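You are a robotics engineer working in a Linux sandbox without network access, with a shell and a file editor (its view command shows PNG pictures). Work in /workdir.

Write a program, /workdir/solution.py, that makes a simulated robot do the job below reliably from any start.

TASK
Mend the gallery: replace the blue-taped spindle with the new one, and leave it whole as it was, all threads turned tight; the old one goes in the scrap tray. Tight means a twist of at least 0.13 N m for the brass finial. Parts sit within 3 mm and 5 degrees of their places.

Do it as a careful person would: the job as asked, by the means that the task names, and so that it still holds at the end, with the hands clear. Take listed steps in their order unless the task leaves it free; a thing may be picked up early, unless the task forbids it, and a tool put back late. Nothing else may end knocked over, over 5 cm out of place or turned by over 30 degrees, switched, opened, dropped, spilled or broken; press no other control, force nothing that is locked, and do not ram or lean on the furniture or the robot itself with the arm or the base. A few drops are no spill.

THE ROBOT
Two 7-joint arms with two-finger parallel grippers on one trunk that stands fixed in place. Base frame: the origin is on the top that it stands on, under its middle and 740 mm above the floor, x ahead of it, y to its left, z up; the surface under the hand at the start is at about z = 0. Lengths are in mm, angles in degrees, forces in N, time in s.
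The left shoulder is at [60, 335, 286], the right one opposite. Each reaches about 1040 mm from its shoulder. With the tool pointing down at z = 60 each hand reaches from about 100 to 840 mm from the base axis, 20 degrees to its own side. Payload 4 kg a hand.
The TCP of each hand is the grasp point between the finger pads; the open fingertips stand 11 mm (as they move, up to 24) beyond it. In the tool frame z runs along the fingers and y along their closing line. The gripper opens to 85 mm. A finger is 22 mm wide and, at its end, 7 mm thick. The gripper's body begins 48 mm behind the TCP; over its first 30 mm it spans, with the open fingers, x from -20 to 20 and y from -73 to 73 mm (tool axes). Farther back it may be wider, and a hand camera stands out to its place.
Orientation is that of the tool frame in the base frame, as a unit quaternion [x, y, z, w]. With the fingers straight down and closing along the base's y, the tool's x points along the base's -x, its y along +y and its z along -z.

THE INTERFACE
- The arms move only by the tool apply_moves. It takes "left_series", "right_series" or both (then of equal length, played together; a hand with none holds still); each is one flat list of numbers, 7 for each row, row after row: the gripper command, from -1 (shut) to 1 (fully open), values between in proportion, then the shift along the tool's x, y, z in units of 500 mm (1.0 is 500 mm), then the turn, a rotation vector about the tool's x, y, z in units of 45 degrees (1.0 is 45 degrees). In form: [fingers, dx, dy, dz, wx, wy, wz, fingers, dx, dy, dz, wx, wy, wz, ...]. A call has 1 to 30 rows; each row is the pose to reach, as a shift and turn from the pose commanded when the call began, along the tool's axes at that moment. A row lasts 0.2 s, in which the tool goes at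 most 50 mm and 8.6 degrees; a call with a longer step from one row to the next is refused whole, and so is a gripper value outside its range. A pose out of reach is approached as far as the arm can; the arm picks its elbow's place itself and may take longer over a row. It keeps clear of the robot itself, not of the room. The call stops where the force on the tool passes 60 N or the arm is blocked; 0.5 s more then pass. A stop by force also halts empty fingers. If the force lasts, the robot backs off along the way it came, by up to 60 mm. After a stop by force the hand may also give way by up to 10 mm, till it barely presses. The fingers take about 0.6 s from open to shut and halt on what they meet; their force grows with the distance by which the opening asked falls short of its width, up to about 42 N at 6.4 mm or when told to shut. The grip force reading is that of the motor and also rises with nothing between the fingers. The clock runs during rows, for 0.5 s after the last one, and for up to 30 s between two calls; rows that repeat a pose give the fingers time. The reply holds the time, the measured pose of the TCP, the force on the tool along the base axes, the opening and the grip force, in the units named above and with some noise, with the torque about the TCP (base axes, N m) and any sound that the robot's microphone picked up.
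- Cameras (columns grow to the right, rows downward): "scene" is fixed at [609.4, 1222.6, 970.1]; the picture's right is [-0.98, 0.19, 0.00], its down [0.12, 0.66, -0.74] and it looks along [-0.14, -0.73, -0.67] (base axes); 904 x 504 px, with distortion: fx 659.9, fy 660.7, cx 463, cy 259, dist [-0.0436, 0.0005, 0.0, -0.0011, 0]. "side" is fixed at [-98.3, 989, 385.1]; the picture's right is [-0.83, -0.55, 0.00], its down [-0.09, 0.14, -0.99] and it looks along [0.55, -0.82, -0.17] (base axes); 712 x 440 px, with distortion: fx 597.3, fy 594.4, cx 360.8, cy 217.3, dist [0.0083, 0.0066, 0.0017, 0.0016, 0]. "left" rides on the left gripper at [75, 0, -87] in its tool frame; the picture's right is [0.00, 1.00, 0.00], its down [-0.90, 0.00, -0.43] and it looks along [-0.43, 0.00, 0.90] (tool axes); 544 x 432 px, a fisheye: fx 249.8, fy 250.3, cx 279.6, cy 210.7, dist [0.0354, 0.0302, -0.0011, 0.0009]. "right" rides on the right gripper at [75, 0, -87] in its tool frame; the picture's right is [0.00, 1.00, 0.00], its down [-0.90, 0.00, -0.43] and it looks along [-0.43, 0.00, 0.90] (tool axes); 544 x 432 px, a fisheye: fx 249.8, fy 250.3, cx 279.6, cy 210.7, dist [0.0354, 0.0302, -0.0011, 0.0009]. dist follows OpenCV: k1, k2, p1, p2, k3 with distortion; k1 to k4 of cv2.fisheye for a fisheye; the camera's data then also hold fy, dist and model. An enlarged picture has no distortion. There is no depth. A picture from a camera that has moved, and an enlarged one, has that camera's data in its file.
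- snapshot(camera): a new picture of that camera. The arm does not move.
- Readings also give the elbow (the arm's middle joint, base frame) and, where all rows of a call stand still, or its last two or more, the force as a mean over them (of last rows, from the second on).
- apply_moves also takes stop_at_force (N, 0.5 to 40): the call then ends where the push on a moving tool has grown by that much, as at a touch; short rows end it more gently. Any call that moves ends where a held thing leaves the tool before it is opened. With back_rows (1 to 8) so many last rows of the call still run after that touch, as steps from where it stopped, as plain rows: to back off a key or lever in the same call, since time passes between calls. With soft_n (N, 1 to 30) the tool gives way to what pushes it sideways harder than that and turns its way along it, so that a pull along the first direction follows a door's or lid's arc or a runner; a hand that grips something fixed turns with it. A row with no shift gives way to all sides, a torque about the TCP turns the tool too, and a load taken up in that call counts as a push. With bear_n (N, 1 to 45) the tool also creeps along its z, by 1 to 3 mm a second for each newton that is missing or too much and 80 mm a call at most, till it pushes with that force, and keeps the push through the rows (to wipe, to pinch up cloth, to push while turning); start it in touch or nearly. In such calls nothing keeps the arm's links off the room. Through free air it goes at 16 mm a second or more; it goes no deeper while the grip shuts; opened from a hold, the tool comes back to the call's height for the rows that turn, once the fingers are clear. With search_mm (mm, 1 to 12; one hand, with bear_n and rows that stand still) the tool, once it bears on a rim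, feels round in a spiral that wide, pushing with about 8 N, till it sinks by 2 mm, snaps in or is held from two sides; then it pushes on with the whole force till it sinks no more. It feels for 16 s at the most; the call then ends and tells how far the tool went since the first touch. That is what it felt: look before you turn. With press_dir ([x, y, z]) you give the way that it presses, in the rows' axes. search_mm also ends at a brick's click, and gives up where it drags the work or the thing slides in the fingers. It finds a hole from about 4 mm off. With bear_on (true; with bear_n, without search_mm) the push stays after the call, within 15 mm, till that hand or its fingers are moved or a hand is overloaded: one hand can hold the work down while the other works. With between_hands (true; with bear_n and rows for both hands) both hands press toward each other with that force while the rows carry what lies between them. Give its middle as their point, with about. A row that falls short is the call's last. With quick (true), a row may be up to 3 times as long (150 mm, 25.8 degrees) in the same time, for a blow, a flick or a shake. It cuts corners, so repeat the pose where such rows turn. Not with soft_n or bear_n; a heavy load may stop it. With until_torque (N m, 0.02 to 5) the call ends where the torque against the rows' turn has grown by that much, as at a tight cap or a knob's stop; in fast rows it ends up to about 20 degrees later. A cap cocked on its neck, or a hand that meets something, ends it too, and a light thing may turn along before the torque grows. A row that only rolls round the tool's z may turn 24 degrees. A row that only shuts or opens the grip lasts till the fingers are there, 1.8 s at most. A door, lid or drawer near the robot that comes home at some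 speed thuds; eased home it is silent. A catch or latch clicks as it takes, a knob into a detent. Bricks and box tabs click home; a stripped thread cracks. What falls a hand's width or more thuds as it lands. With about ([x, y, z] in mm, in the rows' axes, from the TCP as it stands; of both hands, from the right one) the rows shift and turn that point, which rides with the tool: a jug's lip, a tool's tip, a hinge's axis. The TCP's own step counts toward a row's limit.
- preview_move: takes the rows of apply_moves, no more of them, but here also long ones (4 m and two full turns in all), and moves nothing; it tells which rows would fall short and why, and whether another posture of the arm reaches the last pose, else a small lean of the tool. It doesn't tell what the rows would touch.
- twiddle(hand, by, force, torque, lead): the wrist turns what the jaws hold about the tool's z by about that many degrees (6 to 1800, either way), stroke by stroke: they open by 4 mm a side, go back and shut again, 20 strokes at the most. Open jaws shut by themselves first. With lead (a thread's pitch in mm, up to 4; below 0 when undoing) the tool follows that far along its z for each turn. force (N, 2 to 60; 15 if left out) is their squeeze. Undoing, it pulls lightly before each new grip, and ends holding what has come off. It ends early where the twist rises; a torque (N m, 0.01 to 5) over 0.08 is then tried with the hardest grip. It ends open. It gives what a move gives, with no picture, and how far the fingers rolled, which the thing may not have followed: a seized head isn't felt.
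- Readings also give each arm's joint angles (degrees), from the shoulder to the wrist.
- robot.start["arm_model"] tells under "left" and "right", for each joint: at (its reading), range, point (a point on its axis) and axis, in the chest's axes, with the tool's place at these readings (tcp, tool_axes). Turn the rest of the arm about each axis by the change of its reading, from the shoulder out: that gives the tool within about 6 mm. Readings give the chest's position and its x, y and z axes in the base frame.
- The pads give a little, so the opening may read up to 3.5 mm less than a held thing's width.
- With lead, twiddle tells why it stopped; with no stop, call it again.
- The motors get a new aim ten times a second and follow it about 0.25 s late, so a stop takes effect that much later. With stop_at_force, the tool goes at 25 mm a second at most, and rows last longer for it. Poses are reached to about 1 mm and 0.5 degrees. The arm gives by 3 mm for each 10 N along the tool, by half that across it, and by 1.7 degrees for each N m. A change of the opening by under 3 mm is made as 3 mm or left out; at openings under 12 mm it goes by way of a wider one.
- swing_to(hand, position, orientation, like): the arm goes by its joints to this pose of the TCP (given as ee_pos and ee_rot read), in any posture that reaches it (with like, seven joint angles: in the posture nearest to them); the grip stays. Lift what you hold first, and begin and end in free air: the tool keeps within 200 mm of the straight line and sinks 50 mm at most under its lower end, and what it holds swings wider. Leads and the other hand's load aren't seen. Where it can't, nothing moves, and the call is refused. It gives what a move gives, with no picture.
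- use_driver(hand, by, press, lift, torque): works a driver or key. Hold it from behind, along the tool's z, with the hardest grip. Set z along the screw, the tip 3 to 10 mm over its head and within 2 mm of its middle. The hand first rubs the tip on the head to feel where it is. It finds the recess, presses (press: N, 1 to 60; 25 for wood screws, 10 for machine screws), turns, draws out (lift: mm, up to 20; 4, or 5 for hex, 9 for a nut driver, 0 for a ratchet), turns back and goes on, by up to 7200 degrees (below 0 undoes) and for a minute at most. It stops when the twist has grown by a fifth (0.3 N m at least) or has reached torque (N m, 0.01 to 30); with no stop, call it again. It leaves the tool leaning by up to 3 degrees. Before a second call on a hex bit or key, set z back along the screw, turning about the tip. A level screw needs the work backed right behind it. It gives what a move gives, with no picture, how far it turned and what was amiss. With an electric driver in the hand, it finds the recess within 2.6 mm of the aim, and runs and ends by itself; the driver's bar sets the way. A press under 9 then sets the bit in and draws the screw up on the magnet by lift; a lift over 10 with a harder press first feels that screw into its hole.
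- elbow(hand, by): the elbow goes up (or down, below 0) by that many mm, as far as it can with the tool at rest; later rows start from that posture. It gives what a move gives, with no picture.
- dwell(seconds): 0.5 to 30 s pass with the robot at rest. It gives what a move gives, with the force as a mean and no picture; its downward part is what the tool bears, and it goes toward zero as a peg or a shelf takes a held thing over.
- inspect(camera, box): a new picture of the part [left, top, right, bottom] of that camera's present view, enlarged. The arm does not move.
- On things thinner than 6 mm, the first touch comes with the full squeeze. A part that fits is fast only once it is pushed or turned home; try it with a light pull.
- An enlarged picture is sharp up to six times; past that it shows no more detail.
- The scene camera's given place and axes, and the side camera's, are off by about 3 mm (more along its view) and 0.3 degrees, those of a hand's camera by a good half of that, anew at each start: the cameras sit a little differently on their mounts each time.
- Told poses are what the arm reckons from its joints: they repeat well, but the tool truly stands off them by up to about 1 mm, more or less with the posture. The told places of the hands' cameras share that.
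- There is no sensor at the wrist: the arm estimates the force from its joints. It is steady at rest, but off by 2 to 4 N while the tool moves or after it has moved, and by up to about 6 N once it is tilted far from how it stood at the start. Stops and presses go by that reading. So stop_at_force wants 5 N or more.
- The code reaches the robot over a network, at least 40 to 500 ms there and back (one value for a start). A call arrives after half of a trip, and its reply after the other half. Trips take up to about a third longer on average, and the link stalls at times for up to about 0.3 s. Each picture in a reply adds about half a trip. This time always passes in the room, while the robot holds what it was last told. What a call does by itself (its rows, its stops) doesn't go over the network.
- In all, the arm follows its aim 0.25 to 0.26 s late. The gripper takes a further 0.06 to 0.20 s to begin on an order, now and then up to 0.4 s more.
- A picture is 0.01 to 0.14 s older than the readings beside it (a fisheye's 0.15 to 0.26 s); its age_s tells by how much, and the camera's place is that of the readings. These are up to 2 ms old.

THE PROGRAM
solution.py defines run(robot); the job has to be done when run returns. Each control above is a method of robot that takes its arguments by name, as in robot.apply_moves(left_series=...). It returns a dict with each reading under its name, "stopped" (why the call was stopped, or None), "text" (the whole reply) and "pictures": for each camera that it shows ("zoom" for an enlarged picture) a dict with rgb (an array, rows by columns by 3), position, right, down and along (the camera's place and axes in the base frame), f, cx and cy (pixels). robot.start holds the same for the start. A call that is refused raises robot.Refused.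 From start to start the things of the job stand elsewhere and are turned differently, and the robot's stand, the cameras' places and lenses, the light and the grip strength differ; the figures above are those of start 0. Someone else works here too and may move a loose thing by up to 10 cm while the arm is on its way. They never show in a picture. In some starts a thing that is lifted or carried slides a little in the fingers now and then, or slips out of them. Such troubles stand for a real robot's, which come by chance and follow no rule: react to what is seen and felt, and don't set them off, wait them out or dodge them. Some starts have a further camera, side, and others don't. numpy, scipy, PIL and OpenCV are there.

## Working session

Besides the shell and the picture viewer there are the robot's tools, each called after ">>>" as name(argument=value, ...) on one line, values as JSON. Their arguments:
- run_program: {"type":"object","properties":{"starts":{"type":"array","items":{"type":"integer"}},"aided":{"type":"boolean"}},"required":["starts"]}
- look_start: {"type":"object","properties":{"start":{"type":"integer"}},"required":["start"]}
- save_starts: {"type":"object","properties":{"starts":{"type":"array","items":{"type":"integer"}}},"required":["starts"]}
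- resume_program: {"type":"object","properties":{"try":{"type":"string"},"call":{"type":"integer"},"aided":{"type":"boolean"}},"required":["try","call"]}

Start 0 reads:
t: 0.0
left_ee_pos: [412.6, 472.1, 395.2]
left_ee_rot: [0.0, 1.0, 0.001, 0.0]
left_force: [0.0, 0.0, 0.0]
left_moment: [0.0, 0.0, 0.0]
left_width: 85.3
left_grasp_force: 0.1
left_joint angles: [-1.1, 9.0, 25.8, 81.1, -3.9, 90.7, -153.4]
left_elbow: [128.1, 336.8, 700.9]
right_ee_pos: [376.5, 5.3, 332.3]
right_ee_rot: [0.001, 1.0, 0.001, 0.001]
right_force: [0.0, 0.0, 0.0]
right_moment: [0.0, 0.0, 0.0]
right_width: 85.3
right_grasp_force: 0.0
right_joint angles: [47.6, 20.6, 1.7, 76.3, -0.6, 83.0, 133.9]
right_elbow: [163.9, -224.0, 679.9]
chest position: [-0.0, -0.1, 285.9]
chest axes: [[1.0, 0.0, 0.0], [0.0, 1.0, 0.0], [0.0, 0.0, 1.0]]
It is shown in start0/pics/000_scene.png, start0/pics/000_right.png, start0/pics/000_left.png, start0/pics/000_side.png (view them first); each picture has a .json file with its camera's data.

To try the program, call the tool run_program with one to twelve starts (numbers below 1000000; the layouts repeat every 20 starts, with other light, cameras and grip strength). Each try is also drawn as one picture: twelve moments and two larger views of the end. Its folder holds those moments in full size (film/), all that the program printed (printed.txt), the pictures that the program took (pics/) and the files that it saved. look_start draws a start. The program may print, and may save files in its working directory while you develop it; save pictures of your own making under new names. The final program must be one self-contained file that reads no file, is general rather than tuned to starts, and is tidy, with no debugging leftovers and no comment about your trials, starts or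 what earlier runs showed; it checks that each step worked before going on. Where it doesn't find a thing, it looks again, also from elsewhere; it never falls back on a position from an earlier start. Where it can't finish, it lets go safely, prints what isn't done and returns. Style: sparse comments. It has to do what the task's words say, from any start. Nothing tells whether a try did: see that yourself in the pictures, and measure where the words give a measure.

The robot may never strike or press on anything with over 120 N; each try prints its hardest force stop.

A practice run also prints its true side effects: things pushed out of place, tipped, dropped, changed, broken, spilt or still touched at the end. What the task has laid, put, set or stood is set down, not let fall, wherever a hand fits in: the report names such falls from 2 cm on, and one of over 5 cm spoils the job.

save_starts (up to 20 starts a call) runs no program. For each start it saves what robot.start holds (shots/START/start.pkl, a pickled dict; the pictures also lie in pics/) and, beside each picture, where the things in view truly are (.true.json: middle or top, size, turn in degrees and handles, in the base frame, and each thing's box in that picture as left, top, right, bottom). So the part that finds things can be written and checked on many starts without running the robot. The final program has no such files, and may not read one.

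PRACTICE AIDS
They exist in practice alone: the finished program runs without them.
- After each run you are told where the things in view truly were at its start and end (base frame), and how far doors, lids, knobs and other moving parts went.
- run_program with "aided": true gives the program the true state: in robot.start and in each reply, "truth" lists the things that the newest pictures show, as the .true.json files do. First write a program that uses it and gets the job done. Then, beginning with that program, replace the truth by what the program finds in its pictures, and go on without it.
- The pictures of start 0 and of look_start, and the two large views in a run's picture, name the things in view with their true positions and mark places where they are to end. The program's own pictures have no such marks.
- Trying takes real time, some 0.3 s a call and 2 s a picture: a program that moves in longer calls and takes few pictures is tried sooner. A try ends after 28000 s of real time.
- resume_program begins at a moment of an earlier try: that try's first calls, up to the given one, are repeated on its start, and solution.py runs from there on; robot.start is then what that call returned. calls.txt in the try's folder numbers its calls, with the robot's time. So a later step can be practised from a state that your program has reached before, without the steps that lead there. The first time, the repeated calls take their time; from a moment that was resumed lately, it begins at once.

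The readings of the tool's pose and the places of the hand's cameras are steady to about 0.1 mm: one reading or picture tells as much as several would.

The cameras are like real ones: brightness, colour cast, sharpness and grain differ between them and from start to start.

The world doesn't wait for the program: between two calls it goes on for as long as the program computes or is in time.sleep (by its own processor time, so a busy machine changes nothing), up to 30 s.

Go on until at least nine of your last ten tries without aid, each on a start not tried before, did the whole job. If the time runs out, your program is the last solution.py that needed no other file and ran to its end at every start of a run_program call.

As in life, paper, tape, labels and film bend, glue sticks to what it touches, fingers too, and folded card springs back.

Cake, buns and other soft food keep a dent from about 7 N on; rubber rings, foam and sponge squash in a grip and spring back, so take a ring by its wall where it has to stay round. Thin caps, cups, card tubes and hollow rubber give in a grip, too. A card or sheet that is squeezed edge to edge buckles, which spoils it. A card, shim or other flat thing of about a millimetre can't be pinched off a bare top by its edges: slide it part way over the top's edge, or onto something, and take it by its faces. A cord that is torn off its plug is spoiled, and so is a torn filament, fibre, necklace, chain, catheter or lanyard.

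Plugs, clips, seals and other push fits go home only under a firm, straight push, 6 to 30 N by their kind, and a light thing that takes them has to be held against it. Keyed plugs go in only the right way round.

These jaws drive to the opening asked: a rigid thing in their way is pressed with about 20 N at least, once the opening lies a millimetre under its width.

```bash
cd /workdir; ls -laR . | head -60; for f in start0/pics/*.json; do echo $f; cat $f; echo; done
```

```text
.:
total 16
drwxr-xr-x  4 agent agent 4096 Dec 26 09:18 .
drwxr-xr-x 22 root  root  4096 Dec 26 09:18 ..
drwxr-xr-x  2 agent agent 4096 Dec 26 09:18 pics
drwxr-xr-x  3 agent agent 4096 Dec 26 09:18 start0

./pics:
total 8
drwxr-xr-x 2 agent agent 4096 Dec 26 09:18 .
drwxr-xr-x 4 agent agent 4096 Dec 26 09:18 ..

./start0:
total 12
drwxr-xr-x 3 agent agent 4096 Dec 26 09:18 .
drwxr-xr-x 4 agent agent 4096 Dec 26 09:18 ..
drwxr-xr-x 2 agent agent 4096 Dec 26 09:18 pics

./start0/pics:
total 1944
drwxr-xr-x 2 agent agent   4096 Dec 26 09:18 .
drwxr-xr-x 3 agent agent   4096 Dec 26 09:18 ..
-rw-r--r-- 1 agent agent    259 Jan  1  1970 000_left.json
-rw-r--r-- 1 agent agent 382643 Jan  1  1970 000_left.png
-rw-r--r-- 1 agent agent    264 Jan  1  1970 000_right.json
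-rw-r--r-- 1 agent agent 405187 Jan  1  1970 000_right.png
-rw-r--r-- 1 agent agent    272 Jan  1  1970 000_scene.json
-rw-r--r-- 1 agent agent 609930 Jan  1  1970 000_scene.png
-rw-r--r-- 1 agent agent    272 Jan  1  1970 000_side.json
-rw-r--r-- 1 agent agent 561647 Jan  1  1970 000_side.png
start0/pics/000_left.json
{"position": [337.5, 471.6, 482.2], "right": [-0.0, 1.0, 0.0001], "down": [0.902, 0.0, 0.4316], "along": [0.4316, 0.0001, -0.902], "f": 249.8, "cx": 279.6, "cy": 210.7, "fy": 250.3, "dist": [0.0354, 0.0302, -0.0011, 0.0009], "model": "fisheye", "age_s": 0.22}
start0/pics/000_right.json
{"position": [301.4, 4.7, 420.1], "right": [0.0022, 1.0, 0.0012], "down": [0.902, -0.0024, 0.4319], "along": [0.4319, 0.0001, -0.902], "f": 249.8, "cx": 279.6, "cy": 210.7, "fy": 250.3, "dist": [0.0354, 0.0302, -0.0011, 0.0009], "model": "fisheye", "age_s": 0.255}
start0/pics/000_scene.json
{"position": [609.4, 1222.6, 970.1], "right": [-0.9827, 0.1854, 0.0], "down": [0.1244, 0.6591, -0.7417], "along": [-0.1375, -0.7288, -0.6708], "f": 659.9, "cx": 463.0, "cy": 259.0, "fy": 660.7, "dist": [-0.0436, 0.0005, 0.0, -0.0011, 0], "model": "radial", "age_s": 0.081}
start0/pics/000_side.json
{"position": [-98.3, 989.0, 385.1], "right": [-0.8325, -0.5541, 0.0], "down": [-0.0924, 0.1389, -0.986], "along": [0.5463, -0.8208, -0.1668], "f": 597.3, "cx": 360.8, "cy": 217.3, "fy": 594.4, "dist": [0.0083, 0.0066, 0.0017, 0.0016, 0], "model": "radial", "age_s": 0.046}
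```

View /workdir/start0/pics/000_scene.png

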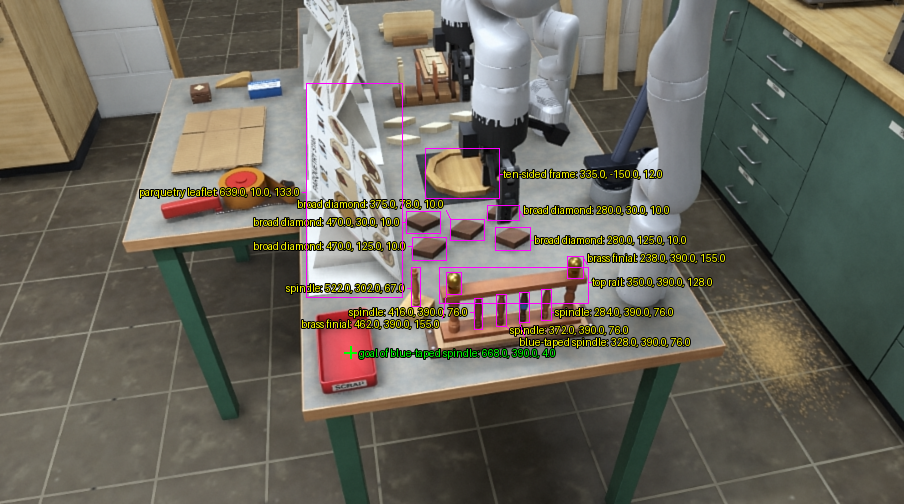

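View /workdir/start0/pics/000_right.png

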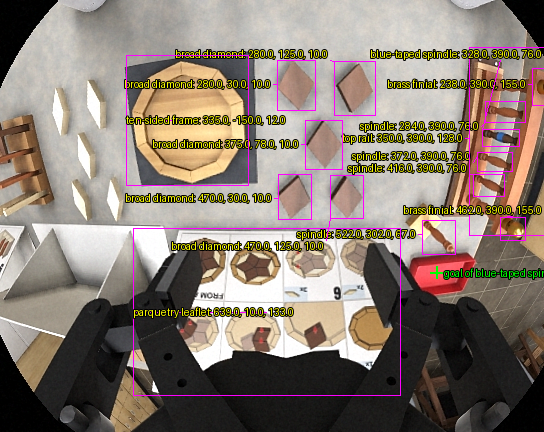

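View /workdir/start0/pics/000_left.png

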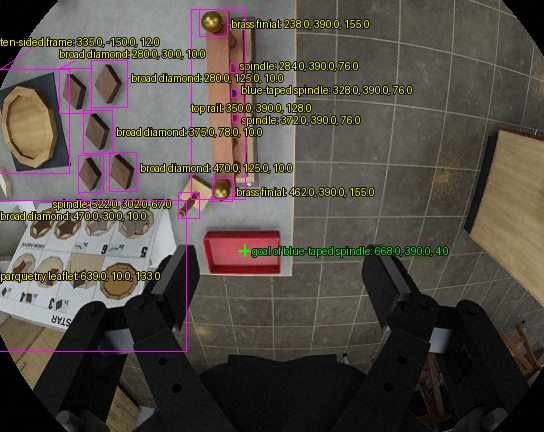

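View /workdir/start0/pics/000_side.png

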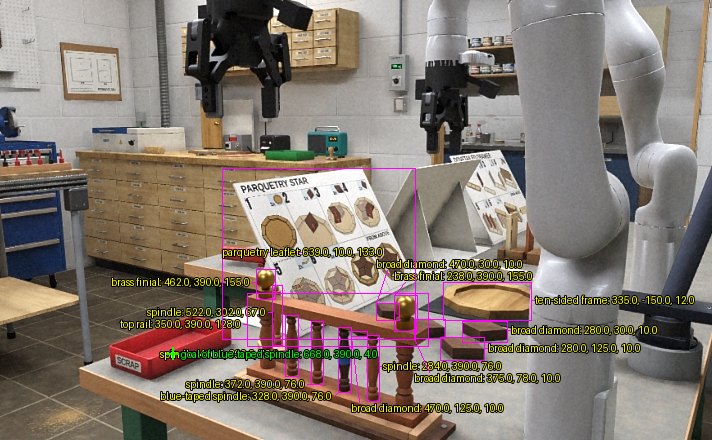

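>>> save_starts(starts=[0,1,2,3,4,5,6,7,8,9,10,11,12,13,14,15,16,17,18,19])

```text
shots/0: start.pkl, pics/000_scene.true.json, pics/000_right.true.json, pics/000_left.true.json, pics/000_side.true.json
shots/1: start.pkl, pics/000_scene.true.json, pics/000_right.true.json, pics/000_left.true.json, pics/000_side.true.json
shots/2: start.pkl, pics/000_scene.true.json, pics/000_right.true.json, pics/000_left.true.json, pics/000_side.true.json
shots/3: start.pkl, pics/000_scene.true.json, pics/000_right.true.json, pics/000_left.true.json, pics/000_side.true.json
shots/4: start.pkl, pics/000_scene.true.json, pics/000_right.true.json, pics/000_left.true.json, pics/000_side.true.json
shots/5: start.pkl, pics/000_scene.true.json, pics/000_right.true.json, pics/000_left.true.json, pics/000_side.true.json
shots/6: start.pkl, pics/000_scene.true.json, pics/000_right.true.json, pics/000_left.true.json, pics/000_side.true.json
shots/7: start.pkl, pics/000_scene.true.json, pics/000_right.true.json, pics/000_left.true.json, pics/000_side.true.json
shots/8: start.pkl, pics/000_scene.true.json, pics/000_right.true.json, pics/000_left.true.json, pics/000_side.true.json
shots/9: start.pkl, pics/000_scene.true.json, pics/000_right.true.json, pics/000_left.true.json, pics/000_side.true.json
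shots/10: start.pkl, pics/000_scene.true.json, pics/000_right.true.json, pics/000_left.true.json, pics/000_side.true.json
shots/11: start.pkl, pics/000_scene.true.json, pics/000_right.true.json, pics/000_left.true.json, pics/000_side.true.json
shots/12: start.pkl, pics/000_scene.true.json, pics/000_right.true.json, pics/000_left.true.json, pics/000_side.true.json
shots/13: start.pkl, pics/000_scene.true.json, pics/000_right.true.json, pics/000_left.true.json, pics/000_side.true.json
shots/14: start.pkl, pics/000_scene.true.json, pics/000_right.true.json, pics/000_left.true.json, pics/000_side.true.json
shots/15: start.pkl, pics/000_scene.true.json, pics/000_right.true.json, pics/000_left.true.json, pics/000_side.true.json
shots/16: start.pkl, pics/000_scene.true.json, pics/000_right.true.json, pics/000_left.true.json, pics/000_side.true.json
shots/17: start.pkl, pics/000_scene.true.json, pics/000_right.true.json, pics/000_left.true.json, pics/000_side.true.json
shots/18: start.pkl, pics/000_scene.true.json, pics/000_right.true.json, pics/000_left.true.json, pics/000_side.true.json
shots/19: start.pkl, pics/000_scene.true.json, pics/000_right.true.json, pics/000_left.true.json, pics/000_side.true.json
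```

```bash
cd /workdir; ls -R shots | head -40; nproc; free -g; python3 -c "import cv2, scipy, numpy; print(cv2.__version__, scipy.__version__, numpy.__version__)"; python3 --version; pip list 2>/dev/null
```

```text
shots:
0
1
10
11
12
13
14
15
16
17
18
19
2
3
4
5
6
7
8
9

shots/0:
pics
start.pkl

shots/0/pics:
000_left.json
000_left.png
000_left.true.json
000_right.json
000_right.png
000_right.true.json
000_scene.json
000_scene.png
000_scene.true.json
000_side.json
000_side.png
000_side.true.json

2
               total        used        free      shared  buff/cache   available
Mem:               3           0           3           0           0           3
Swap:              0           0           0
4.12.0 1.16.1 2.3.5
Python 3.13.15
```

```bash
cd /workdir; cat shots/0/pics/000_scene.true.json; echo; python3 -c "
import pickle
s=pickle.load(open('shots/0/start.pkl','rb'))
for k,v in s.items():
    if k=='pictures':
        for c,p in v.items(): print(c,{a:(b.shape if a=='rgb' else b) for a,b in p.items()})
    else: print(k,':',v)
"
```

```text
{"time_s": 0.0, "things": [{"name": "spindle", "centre": [416.0, 390.0, 76.0], "size": [16.0, 16.0, 106.0], "yaw": -180.0, "tilt": 0, "foot_top_z": [23.0, 129.0], "box": [474, 298, 482, 329]}, {"name": "spindle", "centre": [372.0, 390.0, 76.0], "size": [16.0, 16.0, 106.0], "yaw": -180.0, "tilt": 0, "foot_top_z": [23.0, 129.0], "box": [496, 294, 506, 326]}, {"name": "spindle", "centre": [522.0, 302.0, 67.0], "size": [16.0, 16.0, 106.0], "yaw": 144.0, "tilt": 0, "foot_top_z": [14.0, 120.0], "box": [411, 267, 420, 306]}, {"name": "spindle", "centre": [284.0, 390.0, 76.0], "size": [16.0, 16.0, 106.0], "yaw": -180.0, "tilt": 0, "foot_top_z": [23.0, 129.0], "box": [541, 289, 551, 320]}, {"name": "top rail", "centre": [350.0,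 390.0, 128.0], "size": [270.0, 30.0, 14.0], "yaw": 180.0, "tilt": 0, "foot_top_z": [121.0, 135.0], "box": [439, 267, 588, 303]}, {"name": "brass finial", "centre": [462.0, 390.0, 155.0], "size": [26.0, 26.0, 40.0], "yaw": -180.0, "tilt": 0, "foot_top_z": [135.0, 175.0], "box": [446, 272, 461, 294]}, {"name": "brass finial", "centre": [238.0, 390.0, 155.0], "size": [26.0, 26.0, 40.0], "yaw": -180.0, "tilt": 0, "foot_top_z": [135.0, 175.0], "box": [567, 256, 583, 278]}, {"name": "blue-taped spindle", "centre": [328.0, 390.0, 76.0], "size": [16.0, 16.0, 106.0], "yaw": -180.0, "tilt": 0, "foot_top_z": [23.0, 129.0], "box": [519, 292, 529, 322]}, {"name": "scrap tray", "top": [668.0, 390.0, 4.0], "size": [90.0, 160.0], "yaw": -179.0}, {"name": "broad diamond", "centre": [375.0, 78.0, 10.0], "size": [58.0, 80.0, 20.0], "yaw": -86.0, "tilt": 0, "foot_top_z": [0.0, 20.0], "box": [450, 219, 484, 240]}, {"name": "broad diamond", "centre": [470.0, 30.0, 10.0], "size": [58.0, 80.0, 20.0], "yaw": -99.0, "tilt": 0, "foot_top_z": [0.0, 20.0], "box": [406, 211, 440, 233]}, {"name": "broad diamond", "centre": [280.0, 30.0, 10.0], "size": [58.0, 80.0, 20.0], "yaw": -82.0, "tilt": 0, "foot_top_z": [0.0, 20.0], "box": [487, 205, 519, 220]}, {"name": "broad diamond", "centre": [470.0, 125.0, 10.0], "size": [58.0, 80.0, 20.0], "yaw": -83.0, "tilt": 0, "foot_top_z": [0.0, 20.0], "box": [412, 237, 446, 260]}, {"name": "parquetry leaflet", "centre": [639.0, 10.0, 133.0], "size": [420.0, 193.0, 265.0], "yaw": -90.0, "tilt": 0, "foot_top_z": [0.0, 265.0], "box": [306, 83, 402, 297]}, {"name": "broad diamond", "centre": [280.0, 125.0, 10.0], "size": [58.0, 80.0, 20.0], "yaw": -96.0, "tilt": 0, "foot_top_z": [0.0, 20.0], "box": [495, 227, 530, 250]}, {"name": "ten-sided frame", "centre": [335.0, -150.0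, 12.0], "size": [196.0, 206.0, 18.0], "yaw": -90.0, "tilt": 0, "foot_top_z": [3.0, 21.0], "box": [425, 148, 499, 198]}]}
stopped : None
text : t: 0.0
left_ee_pos: [412.6, 472.1, 395.2]
left_ee_rot: [0.0, 1.0, 0.001, 0.0]
left_force: [0.0, 0.0, 0.0]
left_moment: [0.0, 0.0, 0.0]
left_width: 85.3
left_grasp_force: 0.1
left_joint angles: [-1.1, 9.0, 25.8, 81.1, -3.9, 90.7, -153.4]
left_elbow: [128.1, 336.8, 700.9]
right_ee_pos: [376.5, 5.3, 332.3]
right_ee_rot: [0.001, 1.0, 0.001, 0.001]
right_force: [0.0, 0.0, 0.0]
right_moment: [0.0, 0.0, 0.0]
right_width: 85.3
right_grasp_force: 0.0
right_joint angles: [47.6, 20.6, 1.7, 76.3, -0.6, 83.0, 133.9]
right_elbow: [163.9, -224.0, 679.9]
chest position: [-0.0, -0.1, 285.9]
chest axes: [[1.0, 0.0, 0.0], [0.0, 1.0, 0.0], [0.0, 0.0, 1.0]]
t : 0.0
left_ee_pos : [412.6, 472.1, 395.2]
left_ee_rot : [0.0, 1.0, 0.001, 0.0]
left_force : [0.0, 0.0, 0.0]
left_moment : [0.0, 0.0, 0.0]
left_width : 85.3
left_grasp_force : 0.1
left_joint angles : [-1.1, 9.0, 25.8, 81.1, -3.9, 90.7, -153.4]
left_elbow : [128.1, 336.8, 700.9]
right_ee_pos : [376.5, 5.3, 332.3]
right_ee_rot : [0.001, 1.0, 0.001, 0.001]
right_force : [0.0, 0.0, 0.0]
right_moment : [0.0, 0.0, 0.0]
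right_width : 85.3
right_grasp_force : 0.0
right_joint angles : [47.6, 20.6, 1.7, 76.3, -0.6, 83.0, 133.9]
right_elbow : [163.9, -224.0, 679.9]
chest position : [-0.0, -0.1, 285.9]
chest axes : [[1.0, 0.0, 0.0], [0.0, 1.0, 0.0], [0.0, 0.0, 1.0]]
scene {'position': array([ 609.4, 1222.6,  970.1]), 'right': array([-0.9827,  0.1854,  0.    ]), 'down': array([ 0.1244,  0.6591, -0.7417]), 'along': array([-0.1375, -0.7288, -0.6708]), 'f': 659.9, 'cx': 463.0, 'cy': 259.0, 'fy': 660.7, 'dist': array([-0.0436,  0.0005,  0.    , -0.0011,  0.    ]), 'model': 'radial', 'age_s': 0.081, 'rgb': (504, 904, 3)}
right {'position': array([301.4,   4.7, 420.1]), 'right': array([0.0022, 1.    , 0.0012]), 'down': array([ 0.902 , -0.0024,  0.4319]), 'along': array([ 4.319e-01,  1.000e-04, -9.020e-01]), 'f': 249.8, 'cx': 279.6, 'cy': 210.7, 'fy': 250.3, 'dist': array([ 0.0354,  0.0302, -0.0011,  0.0009]), 'model': 'fisheye', 'age_s': 0.255, 'rgb': (432, 544, 3)}
left {'position': array([337.5, 471.6, 482.2]), 'right': array([-0.e+00,  1.e+00,  1.e-04]), 'down': array([0.902 , 0.    , 0.4316]), 'along': array([ 4.316e-01,  1.000e-04, -9.020e-01]), 'f': 249.8, 'cx': 279.6, 'cy': 210.7, 'fy': 250.3, 'dist': array([ 0.0354,  0.0302, -0.0011,  0.0009]), 'model': 'fisheye', 'age_s': 0.22, 'rgb': (432, 544, 3)}
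side {'position': array([-98.3, 989. , 385.1]), 'right': array([-0.8325, -0.5541,  0.    ]), 'down': array([-0.0924,  0.1389, -0.986 ]), 'along': array([ 0.5463, -0.8208, -0.1668]), 'f': 597.3, 'cx': 360.8, 'cy': 217.3, 'fy': 594.4, 'dist': array([0.0083, 0.0066, 0.0017, 0.0016, 0.    ]), 'model': 'radial', 'age_s': 0.046, 'rgb': (440, 712, 3)}
arm_model : {'left': {'at': [-1.06, 8.99, 25.84, 81.15, -3.87, 90.69, -153.42], 'range': [[-175.0, 175.0], [-126.0, 126.0], [-175.0, 175.0], [2.0, 145.0], [-175.0, 175.0], [-117.0, 117.0], [-175.0, 175.0]], 'point': [[60.0, 330.0, -128.3], [59.9, 335.4, 0.0], [92.7, 342.4, 207.8], [128.4, 337.3, 415.2], [317.7, 424.8, 417.5], [412.5, 472.0, 418.8], [412.7, 472.0, 251.4]], 'axis': [[0.0, 0.0, -1.0], [-0.0184, 0.9998, 0.0], [0.1563, 0.0029, 0.9877], [-0.447, 0.8919, 0.0681], [0.8943, 0.4472, 0.013], [-0.4472, 0.8944, 0.0007], [0.0006, 0.0011, -1.0]], 'slides': [False, False, False, False, False, False, False], 'tcp': [412.7, 472.2, 109.3], 'tool_axes': [[-1.0, 0.0002, -0.0006], [0.0002, 1.0, 0.0011], [0.0006, 0.0011, -1.0]]}, 'right': {'at': [47.6, 20.61, 1.7, 76.26, -0.65, 83.01, 133.94], 'range': [[-175.0, 175.0], [-126.0, 126.0], [-175.0, 175.0], [2.0, 145.0], [-175.0, 175.0], [-117.0, 117.0], [-175.0, 175.0]], 'point': [[60.0, -330.0, -128.3], [64.0, -333.6, 0.0], [118.6, -283.2, 196.9], [164.0, -224.1, 393.8], [303.3, -71.0, 368.8], [376.3, 4.7, 356.1], [376.4, 5.2, 188.7]], 'axis': [[0.0, 0.0, 1.0], [-0.7384, 0.6743, 0.0], [-0.2374, -0.26, -0.936], [-0.7193, 0.6946, -0.0105], [-0.6905, -0.7134, 0.1196], [-0.7185, 0.6956, 0.0007], [-0.001, -0.002, 1.0]], 'slides': [False, False, False, False, False, False, False], 'tcp': [376.5, 5.4, 46.6], 'tool_axes': [[-1.0, 0.0023, -0.001], [0.0023, 1.0, 0.0021], [0.001, 0.002, -1.0]]}}
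```

View /workdir/shots/0/pics/000_side.png

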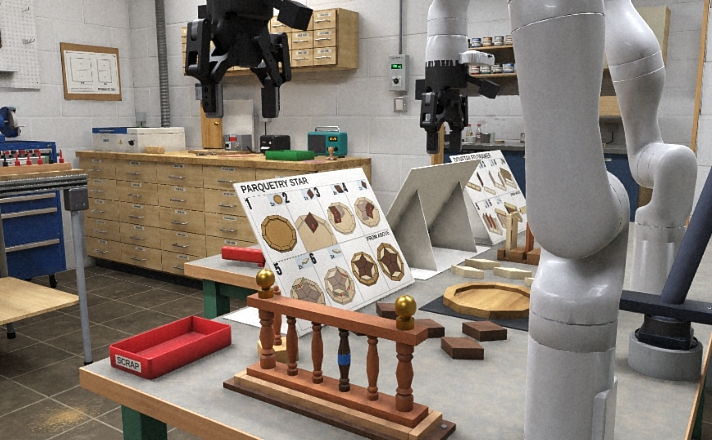

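```bash
cd /workdir; cat > truth.py <<'E'
import json,glob,pickle
def truth(s):
    T={}
    for f in sorted(glob.glob(f'shots/{s}/pics/*.true.json')):
        for t in json.load(open(f))['things']:
            T[(t['name'],tuple(t.get('centre',t.get('top',[]))))]=t
    return list(T.values())
if __name__=='__main__':
  for s in range(20):
    st=pickle.load(open(f'shots/{s}/start.pkl','rb'))
    print('==',s,st['left_ee_pos'],st['right_ee_pos'],list(st['pictures']), st['chest position'], st['pictures']['scene']['position'])
    for t in sorted(truth(s),key=lambda t:t['name']):
        if any(k in t['name'] for k in('spindle','rail','finial','scrap')):
            print('  ',t['name'],t.get('centre',t.get('top')),t['size'],t['yaw'])
    print('   others',sorted({t['name'] for t in truth(s) if not any(k in t['name'] for k in('spindle','rail','finial','scrap'))}))
E
python3 truth.py
python3 -c "
import cv2,numpy as np
for k in range(0,20,10):
    ims=[cv2.resize(cv2.imread(f'shots/{s}/pics/000_scene.png'),(678,378)) for s in range(k,k+10)]
    for s,i in zip(range(k,k+10),ims): cv2.putText(i,str(s),(5,30),0,1,(0,255,255),2)
    ims+= [ims[0]*0]*2
    cv2.imwrite(f'pics/scenes{k}.png',np.vstack([np.hstack(ims[r*3:r*3+3]) for r in range(4)]))
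"
```

```text
== 0 [412.6, 472.1, 395.2] [376.5, 5.3, 332.3] ['scene', 'right', 'left', 'side'] [-0.0, -0.1, 285.9] [ 609.4 1222.6  970.1]
   blue-taped spindle [328.0, 390.0, 76.0] [16.0, 16.0, 106.0] -180.0
   brass finial [462.0, 390.0, 155.0] [26.0, 26.0, 40.0] -180.0
   brass finial [238.0, 390.0, 155.0] [26.0, 26.0, 40.0] -180.0
   scrap tray [668.0, 390.0, 4.0] [90.0, 160.0] -179.0
   spindle [416.0, 390.0, 76.0] [16.0, 16.0, 106.0] -180.0
   spindle [372.0, 390.0, 76.0] [16.0, 16.0, 106.0] -180.0
   spindle [522.0, 302.0, 67.0] [16.0, 16.0, 106.0] 144.0
   spindle [284.0, 390.0, 76.0] [16.0, 16.0, 106.0] -180.0
   top rail [350.0, 390.0, 128.0] [270.0, 30.0, 14.0] 180.0
   others ['broad diamond', 'parquetry leaflet', 'ten-sided frame']
== 1 [369.8, 534.5, 364.0] [372.4, 54.2, 295.2] ['scene', 'right', 'left', 'side'] [-0.1, 0.2, 285.9] [809.4  -6.4 900. ]
   blue-taped spindle [328.0, 290.0, 76.0] [16.0, 16.0, 106.0] -180.0
   brass finial [462.0, 290.0, 155.0] [26.0, 26.0, 40.0] -180.0
   brass finial [238.0, 290.0, 155.0] [26.0, 26.0, 40.0] -180.0
   scrap tray [666.0, 295.0, 4.0] [90.0, 160.0] 177.0
   spindle [416.0, 290.0, 76.0] [16.0, 16.0, 106.0] -180.0
   spindle [372.0, 290.0, 76.0] [16.0, 16.0, 106.0] -180.0
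   spindle [483.0, 214.0, 67.0] [16.0, 16.0, 106.0] -159.0
   spindle [284.0, 290.0, 76.0] [16.0, 16.0, 106.0] -180.0
   spindle block [483.0, 214.0, 11.0] [55.0, 55.0, 22.0] -159.0
   top rail [350.0, 290.0, 128.0] [270.0, 30.0, 14.0] 180.0
   others ['broad diamond', 'gallery base']
== 2 [351.2, 523.0, 375.9] [375.0, 25.8, 319.2] ['scene', 'right', 'left', 'side'] [-0.0, 0.0, 285.9] [ 826.1 -296.7 1199.6]
   blue-taped spindle [278.0, 440.0, 76.0] [16.0, 16.0, 106.0] -180.0
   brass finial [412.0, 440.0, 155.0] [26.0, 26.0, 40.0] -180.0
   brass finial [188.0, 440.0, 155.0] [26.0, 26.0, 40.0] -180.0
   scrap tray [619.0, 380.0, 4.0] [90.0, 160.0] -176.0
   spindle [366.0, 440.0, 76.0] [16.0, 16.0, 106.0] -180.0
   spindle [322.0, 440.0, 76.0] [16.0, 16.0, 106.0] -180.0
   spindle [399.0, 353.0, 67.0] [16.0, 16.0, 106.0] 148.0
   spindle [234.0, 440.0, 76.0] [16.0, 16.0, 106.0] -180.0
   top rail [300.0, 440.0, 128.0] [270.0, 30.0, 14.0] 180.0
   others ['broad diamond', 'gallery base', 'parquetry leaflet', 'ten-sided frame']
== 3 [370.5, 489.0, 359.8] [373.8, 41.2, 295.9] ['scene', 'right', 'left', 'side'] [-0.1, 0.3, 285.8] [793.4 645.3 883.8]
   blue-taped spindle [328.0, 290.0, 76.0] [16.0, 16.0, 106.0] -180.0
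   brass finial [462.0, 290.0, 155.0] [26.0, 26.0, 40.0] -180.0
   brass finial [238.0, 290.0, 155.0] [26.0, 26.0, 40.0] -180.0
   scrap tray [687.0, 262.0, 4.0] [90.0, 160.0] -180.0
   spindle [416.0, 290.0, 76.0] [16.0, 16.0, 106.0] -180.0
   spindle [372.0, 290.0, 76.0] [16.0, 16.0, 106.0] -180.0
   spindle [566.0, 259.0, 67.0] [16.0, 16.0, 106.0] -160.0
   spindle [284.0, 290.0, 76.0] [16.0, 16.0, 106.0] -180.0
   top rail [350.0, 290.0, 128.0] [270.0, 30.0, 14.0] 180.0
   others ['broad diamond', 'gallery base', 'parquetry leaflet']
== 4 [422.9, 462.6, 402.3] [371.6, 60.5, 296.1] ['scene', 'right', 'left', 'side'] [0.0, 0.1, 285.9] [522.7 944.9 709.2]
   blue-taped spindle [328.0, 290.0, 76.0] [16.0, 16.0, 106.0] -180.0
   brass finial [462.0, 290.0, 155.0] [26.0, 26.0, 40.0] -180.0
   brass finial [238.0, 290.0, 155.0] [26.0, 26.0, 40.0] -180.0
   scrap tray [663.0, 225.0, 4.0] [90.0, 160.0] -180.0
   spindle [416.0, 290.0, 76.0] [16.0, 16.0, 106.0] -180.0
   spindle [372.0, 290.0, 76.0] [16.0, 16.0, 106.0] -180.0
   spindle [552.0, 270.0, 67.0] [16.0, 16.0, 106.0] 168.0
   spindle [284.0, 290.0, 76.0] [16.0, 16.0, 106.0] -180.0
   top rail [350.0, 290.0, 128.0] [270.0, 30.0, 14.0] 180.0
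   others ['broad diamond', 'gallery base', 'parquetry leaflet']
== 5 [360.8, 406.5, 333.5] [371.9, 56.7, 361.3] ['scene', 'right', 'left', 'side'] [-0.1, -0.2, 285.9] [ 277.  -516.5  659.2]
   blue-taped spindle [278.0, 290.0, 76.0] [16.0, 16.0, 106.0] -180.0
   brass finial [412.0, 290.0, 155.0] [26.0, 26.0, 40.0] -180.0
   brass finial [188.0, 290.0, 155.0] [26.0, 26.0, 40.0] -180.0
   scrap tray [621.0, 266.0, 4.0] [90.0, 160.0] -178.0
   spindle [366.0, 290.0, 76.0] [16.0, 16.0, 106.0] -180.0
   spindle [322.0, 290.0, 76.0] [16.0, 16.0, 106.0] -180.0
   spindle [511.0, 226.0, 67.0] [16.0, 16.0, 106.0] 168.0
   spindle [234.0, 290.0, 76.0] [16.0, 16.0, 106.0] -180.0
   spindle block [511.0, 226.0, 11.0] [55.0, 55.0, 22.0] 168.0
   top rail [300.0, 290.0, 128.0] [270.0, 30.0, 14.0] 180.0
   others ['broad diamond', 'gallery base', 'parquetry leaflet']
== 6 [367.1, 511.0, 364.6] [456.8, 54.3, 363.1] ['scene', 'right', 'left', 'side'] [-0.1, 0.0, 285.8] [1071.    62.1 1185.4]
   blue-taped spindle [328.0, 290.0, 76.0] [16.0, 16.0, 106.0] -180.0
   brass finial [462.0, 290.0, 155.0] [26.0, 26.0, 40.0] -180.0
   brass finial [238.0, 290.0, 155.0] [26.0, 26.0, 40.0] -180.0
   scrap tray [664.0, 249.0, 4.0] [90.0, 160.0] -171.0
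   spindle [416.0, 290.0, 76.0] [16.0, 16.0, 106.0] -180.0
   spindle [372.0, 290.0, 76.0] [16.0, 16.0, 106.0] -180.0
   spindle [543.0, 353.0, 67.0] [16.0, 16.0, 106.0] 176.0
   spindle [284.0, 290.0, 76.0] [16.0, 16.0, 106.0] -180.0
   top rail [350.0, 290.0, 128.0] [270.0, 30.0, 14.0] 180.0
   others ['broad diamond', 'gallery base', 'parquetry leaflet']
== 7 [394.1, 487.6, 336.1] [375.3, 26.3, 295.8] ['scene', 'right', 'left', 'side'] [-0.1, -0.2, 285.8] [256.8 910.2 820.9]
   blue-taped spindle [278.0, 390.0, 76.0] [16.0, 16.0, 106.0] -180.0
   brass finial [412.0, 390.0, 155.0] [26.0, 26.0, 40.0] -180.0
   brass finial [188.0, 390.0, 155.0] [26.0, 26.0, 40.0] -180.0
   scrap tray [627.0, 374.0, 4.0] [90.0, 160.0] -176.0
   spindle [366.0, 390.0, 76.0] [16.0, 16.0, 106.0] -180.0
   spindle [322.0, 390.0, 76.0] [16.0, 16.0, 106.0] -180.0
   spindle [438.0, 305.0, 67.0] [16.0, 16.0, 106.0] -180.0
   spindle [234.0, 390.0, 76.0] [16.0, 16.0, 106.0] -180.0
   top rail [300.0, 390.0, 128.0] [270.0, 30.0, 14.0] 180.0
   others ['broad diamond', 'gallery base', 'parquetry leaflet']
== 8 [373.7, 503.7, 323.0] [374.3, 37.4, 337.8] ['scene', 'right', 'left', 'side'] [0.1, -0.0, 285.9] [784.4 688.5 804.8]
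   blue-taped spindle [278.0, 290.0, 76.0] [16.0, 16.0, 106.0] -180.0
   brass finial [412.0, 290.0, 155.0] [26.0, 26.0, 40.0] -180.0
   brass finial [188.0, 290.0, 155.0] [26.0, 26.0, 40.0] -180.0
   scrap tray [616.0, 227.0, 4.0] [90.0, 160.0] 178.0
   spindle [366.0, 290.0, 76.0] [16.0, 16.0, 106.0] -180.0
   spindle [322.0, 290.0, 76.0] [16.0, 16.0, 106.0] -180.0
   spindle [504.0, 334.0, 67.0] [16.0, 16.0, 106.0] -171.0
   spindle [234.0, 290.0, 76.0] [16.0, 16.0, 106.0] -180.0
   top rail [300.0, 290.0, 128.0] [270.0, 30.0, 14.0] 180.0
   others ['broad diamond', 'gallery base', 'parquetry leaflet']
== 9 [394.9, 563.0, 352.5] [375.2, 22.3, 335.2] ['scene', 'right', 'left', 'side'] [-0.1, 0.1, 285.8] [859.  134.6 886.7]
   blue-taped spindle [278.0, 340.0, 76.0] [16.0, 16.0, 106.0] -180.0
   brass finial [412.0, 340.0, 155.0] [26.0, 26.0, 40.0] -180.0
   brass finial [188.0, 340.0, 155.0] [26.0, 26.0, 40.0] -180.0
   scrap tray [626.0, 312.0, 4.0] [90.0, 160.0] -178.0
   spindle [366.0, 340.0, 76.0] [16.0, 16.0, 106.0] -180.0
   spindle [322.0, 340.0, 76.0] [16.0, 16.0, 106.0] -180.0
   spindle [401.0, 253.0, 67.0] [16.0, 16.0, 106.0] 152.0
   spindle [234.0, 340.0, 76.0] [16.0, 16.0, 106.0] -180.0
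   spindle block [401.0, 253.0, 11.0] [55.0, 55.0, 22.0] 152.0
   top rail [300.0, 340.0, 128.0] [270.0, 30.0, 14.0] 180.0
   others ['broad diamond', 'parquetry leaflet']
== 10 [417.0, 453.4, 381.5] [371.8, 55.1, 357.7] ['scene', 'right', 'left', 'side'] [0.1, -0.0, 285.7] [616.  973.  659.7]
   blue-taped spindle [328.0, 290.0, 76.0] [16.0, 16.0, 106.0] -180.0
   brass finial [462.0, 290.0, 155.0] [26.0, 26.0, 40.0] -180.0
   brass finial [238.0, 290.0, 155.0] [26.0, 26.0, 40.0] -180.0
   scrap tray [683.0, 277.0, 4.0] [90.0, 160.0] -177.0
   spindle [416.0, 290.0, 76.0] [16.0, 16.0, 106.0] -180.0
   spindle [372.0, 290.0, 76.0] [16.0, 16.0, 106.0] -180.0
   spindle [525.0, 217.0, 67.0] [16.0, 16.0, 106.0] 170.0
   spindle [284.0, 290.0, 76.0] [16.0, 16.0, 106.0] -180.0
   top rail [350.0, 290.0, 128.0] [270.0, 30.0, 14.0] 180.0
   others ['broad diamond', 'gallery base', 'parquetry leaflet']
== 11 [416.1, 468.9, 400.0] [375.2, 25.2, 320.1] ['scene', 'right', 'left', 'side'] [0.0, -0.0, 285.8] [  8.8 894.3 665.7]
   blue-taped spindle [328.0, 290.0, 76.0] [16.0, 16.0, 106.0] -180.0
   brass finial [462.0, 290.0, 155.0] [26.0, 26.0, 40.0] -180.0
   brass finial [238.0, 290.0, 155.0] [26.0, 26.0, 40.0] -180.0
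   scrap tray [669.0, 271.0, 4.0] [90.0, 160.0] -179.0
   spindle [416.0, 290.0, 76.0] [16.0, 16.0, 106.0] -180.0
   spindle [372.0, 290.0, 76.0] [16.0, 16.0, 106.0] -180.0
   spindle [563.0, 331.0, 67.0] [16.0, 16.0, 106.0] -178.0
   spindle [284.0, 290.0, 76.0] [16.0, 16.0, 106.0] -180.0
   top rail [350.0, 290.0, 128.0] [270.0, 30.0, 14.0] 180.0
   others ['broad diamond', 'gallery base', 'parquetry leaflet']
== 12 [422.4, 462.3, 344.6] [373.7, 47.4, 295.8] ['scene', 'right', 'left', 'side'] [0.1, -0.2, 285.7] [ 718.2 -179.6  871. ]
   blue-taped spindle [328.0, 290.0, 76.0] [16.0, 16.0, 106.0] -180.0
   brass finial [462.0, 290.0, 155.0] [26.0, 26.0, 40.0] -180.0
   brass finial [238.0, 290.0, 155.0] [26.0, 26.0, 40.0] -180.0
   scrap tray [658.0, 245.0, 4.0] [90.0, 160.0] -177.0
   spindle [416.0, 290.0, 76.0] [16.0, 16.0, 106.0] -180.0
   spindle [372.0, 290.0, 76.0] [16.0, 16.0, 106.0] -180.0
   spindle [550.0, 336.0, 67.0] [16.0, 16.0, 106.0] -176.0
   spindle [284.0, 290.0, 76.0] [16.0, 16.0, 106.0] -180.0
   top rail [350.0, 290.0, 128.0] [270.0, 30.0, 14.0] 180.0
   others ['broad diamond', 'gallery base', 'parquetry leaflet']
== 13 [363.6, 470.0, 404.7] [371.3, 59.0, 295.7] ['scene', 'right', 'left', 'side'] [0.2, 0.1, 285.9] [ 219.  1024.8  644.5]
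   blue-taped spindle [278.0, 340.0, 76.0] [16.0, 16.0, 106.0] -180.0
   brass finial [412.0, 340.0, 155.0] [26.0, 26.0, 40.0] -180.0
   brass finial [188.0, 340.0, 155.0] [26.0, 26.0, 40.0] -180.0
   scrap tray [630.0, 338.0, 4.0] [90.0, 160.0] -176.0
   spindle [366.0, 340.0, 76.0] [16.0, 16.0, 106.0] -180.0
   spindle [322.0, 340.0, 76.0] [16.0, 16.0, 106.0] -180.0
   spindle [513.0, 348.0, 67.0] [16.0, 16.0, 106.0] -167.0
   spindle [234.0, 340.0, 76.0] [16.0, 16.0, 106.0] -180.0
   top rail [300.0, 340.0, 128.0] [270.0, 30.0, 14.0] 180.0
   others ['broad diamond', 'gallery base', 'parquetry leaflet']
== 14 [433.6, 452.6, 367.5] [374.7, 36.9, 343.8] ['scene', 'right', 'left', 'side'] [0.0, 0.0, 285.8] [-109.6  753.6  752.4]
   blue-taped spindle [278.0, 290.0, 76.0] [16.0, 16.0, 106.0] -180.0
   brass finial [412.0, 290.0, 155.0] [26.0, 26.0, 40.0] -180.0
   brass finial [188.0, 290.0, 155.0] [26.0, 26.0, 40.0] -180.0
   scrap tray [619.0, 238.0, 4.0] [90.0, 160.0] -175.0
   spindle [366.0, 290.0, 76.0] [16.0, 16.0, 106.0] -180.0
   spindle [322.0, 290.0, 76.0] [16.0, 16.0, 106.0] -180.0
   spindle [496.0, 355.0, 67.0] [16.0, 16.0, 106.0] -175.0
   spindle [234.0, 290.0, 76.0] [16.0, 16.0, 106.0] -180.0
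   spindle block [496.0, 355.0, 11.0] [55.0, 55.0, 22.0] -175.0
   top rail [300.0, 290.0, 128.0] [270.0, 30.0, 14.0] 180.0
   others ['broad diamond', 'parquetry leaflet']
== 15 [433.8, 452.8, 338.0] [370.2, 67.8, 410.6] ['scene', 'right', 'left', 'side'] [-0.0, 0.1, 285.9] [ 592.5 -464.8  659.7]
   blue-taped spindle [328.0, 290.0, 76.0] [16.0, 16.0, 106.0] -180.0
   brass finial [462.0, 290.0, 155.0] [26.0, 26.0, 40.0] -180.0
   brass finial [238.0, 290.0, 155.0] [26.0, 26.0, 40.0] -180.0
   scrap tray [671.0, 282.0, 4.0] [90.0, 160.0] 172.0
   spindle [416.0, 290.0, 76.0] [16.0, 16.0, 106.0] -180.0
   spindle [372.0, 290.0, 76.0] [16.0, 16.0, 106.0] -180.0
   spindle [497.0, 206.0, 67.0] [16.0, 16.0, 106.0] -178.0
   spindle [284.0, 290.0, 76.0] [16.0, 16.0, 106.0] -180.0
   spindle block [497.0, 206.0, 11.0] [55.0, 55.0, 22.0] -178.0
   top rail [350.0, 290.0, 128.0] [270.0, 30.0, 14.0] 180.0
   others ['broad diamond', 'gallery base']
== 16 [372.1, 526.1, 325.8] [369.6, 71.9, 381.4] ['scene', 'right', 'left', 'side'] [-0.0, -0.1, 285.8] [ 686.5 -227.6  831.8]
   blue-taped spindle [328.0, 290.0, 76.0] [16.0, 16.0, 106.0] -180.0
   brass finial [462.0, 290.0, 155.0] [26.0, 26.0, 40.0] -180.0
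   brass finial [238.0, 290.0, 155.0] [26.0, 26.0, 40.0] -180.0
   scrap tray [674.0, 283.0, 4.0] [90.0, 160.0] 175.0
   spindle [416.0, 290.0, 76.0] [16.0, 16.0, 106.0] -180.0
   spindle [372.0, 290.0, 76.0] [16.0, 16.0, 106.0] -180.0
   spindle [548.0, 264.0, 67.0] [16.0, 16.0, 106.0] 178.0
   spindle [284.0, 290.0, 76.0] [16.0, 16.0, 106.0] -180.0
   top rail [350.0, 290.0, 128.0] [270.0, 30.0, 14.0] 180.0
   others ['broad diamond', 'gallery base', 'parquetry leaflet']
== 17 [425.7, 474.9, 359.7] [451.5, 85.6, 322.5] ['scene', 'right', 'left', 'side'] [-0.1, 0.1, 285.9] [858.6 -44.  850.8]
   blue-taped spindle [328.0, 290.0, 76.0] [16.0, 16.0, 106.0] -180.0
   brass finial [462.0, 290.0, 155.0] [26.0, 26.0, 40.0] -180.0
   brass finial [238.0, 290.0, 155.0] [26.0, 26.0, 40.0] -180.0
   scrap tray [662.0, 247.0, 4.0] [90.0, 160.0] 177.0
   spindle [416.0, 290.0, 76.0] [16.0, 16.0, 106.0] -180.0
   spindle [372.0, 290.0, 76.0] [16.0, 16.0, 106.0] -180.0
   spindle [465.0, 207.0, 67.0] [16.0, 16.0, 106.0] 176.0
   spindle [284.0, 290.0, 76.0] [16.0, 16.0, 106.0] -180.0
   spindle block [465.0, 207.0, 11.0] [55.0, 55.0, 22.0] 176.0
   top rail [350.0, 290.0, 128.0] [270.0, 30.0, 14.0] 180.0
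   others ['broad diamond', 'gallery base', 'parquetry leaflet']
== 18 [439.1, 523.9, 370.6] [376.9, 0.8, 353.4] ['scene', 'right', 'left', 'side'] [-0.0, -0.1, 285.8] [1152.3  956.7  850. ]
   blue-taped spindle [328.0, 290.0, 76.0] [16.0, 16.0, 106.0] -180.0
   brass finial [462.0, 290.0, 155.0] [26.0, 26.0, 40.0] -180.0
   brass finial [238.0, 290.0, 155.0] [26.0, 26.0, 40.0] -180.0
   scrap tray [683.0, 224.0, 4.0] [90.0, 160.0] -177.0
   spindle [416.0, 290.0, 76.0] [16.0, 16.0, 106.0] -180.0
   spindle [372.0, 290.0, 76.0] [16.0, 16.0, 106.0] -180.0
   spindle [565.0, 276.0, 67.0] [16.0, 16.0, 106.0] -172.0
   spindle [284.0, 290.0, 76.0] [16.0, 16.0, 106.0] -180.0
   top rail [350.0, 290.0, 128.0] [270.0, 30.0, 14.0] 180.0
   others ['broad diamond', 'gallery base', 'parquetry leaflet']
== 19 [344.7, 480.1, 367.8] [370.2, 67.0, 387.1] ['scene', 'right', 'left', 'side'] [0.1, -0.1, 285.7] [930.8 -16.7 815.5]
   blue-taped spindle [328.0, 290.0, 76.0] [16.0, 16.0, 106.0] -180.0
   brass finial [462.0, 290.0, 155.0] [26.0, 26.0, 40.0] -180.0
   brass finial [238.0, 290.0, 155.0] [26.0, 26.0, 40.0] -180.0
   scrap tray [678.0, 251.0, 4.0] [90.0, 160.0] -179.0
   spindle [416.0, 290.0, 76.0] [16.0, 16.0, 106.0] -180.0
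   spindle [372.0, 290.0, 76.0] [16.0, 16.0, 106.0] -180.0
   spindle [482.0, 216.0, 67.0] [16.0, 16.0, 106.0] -177.0
   spindle [284.0, 290.0, 76.0] [16.0, 16.0, 106.0] -180.0
   spindle block [482.0, 216.0, 11.0] [55.0, 55.0, 22.0] -177.0
   top rail [350.0, 290.0, 128.0] [270.0, 30.0, 14.0] 180.0
   others ['broad diamond', 'gallery base']
```

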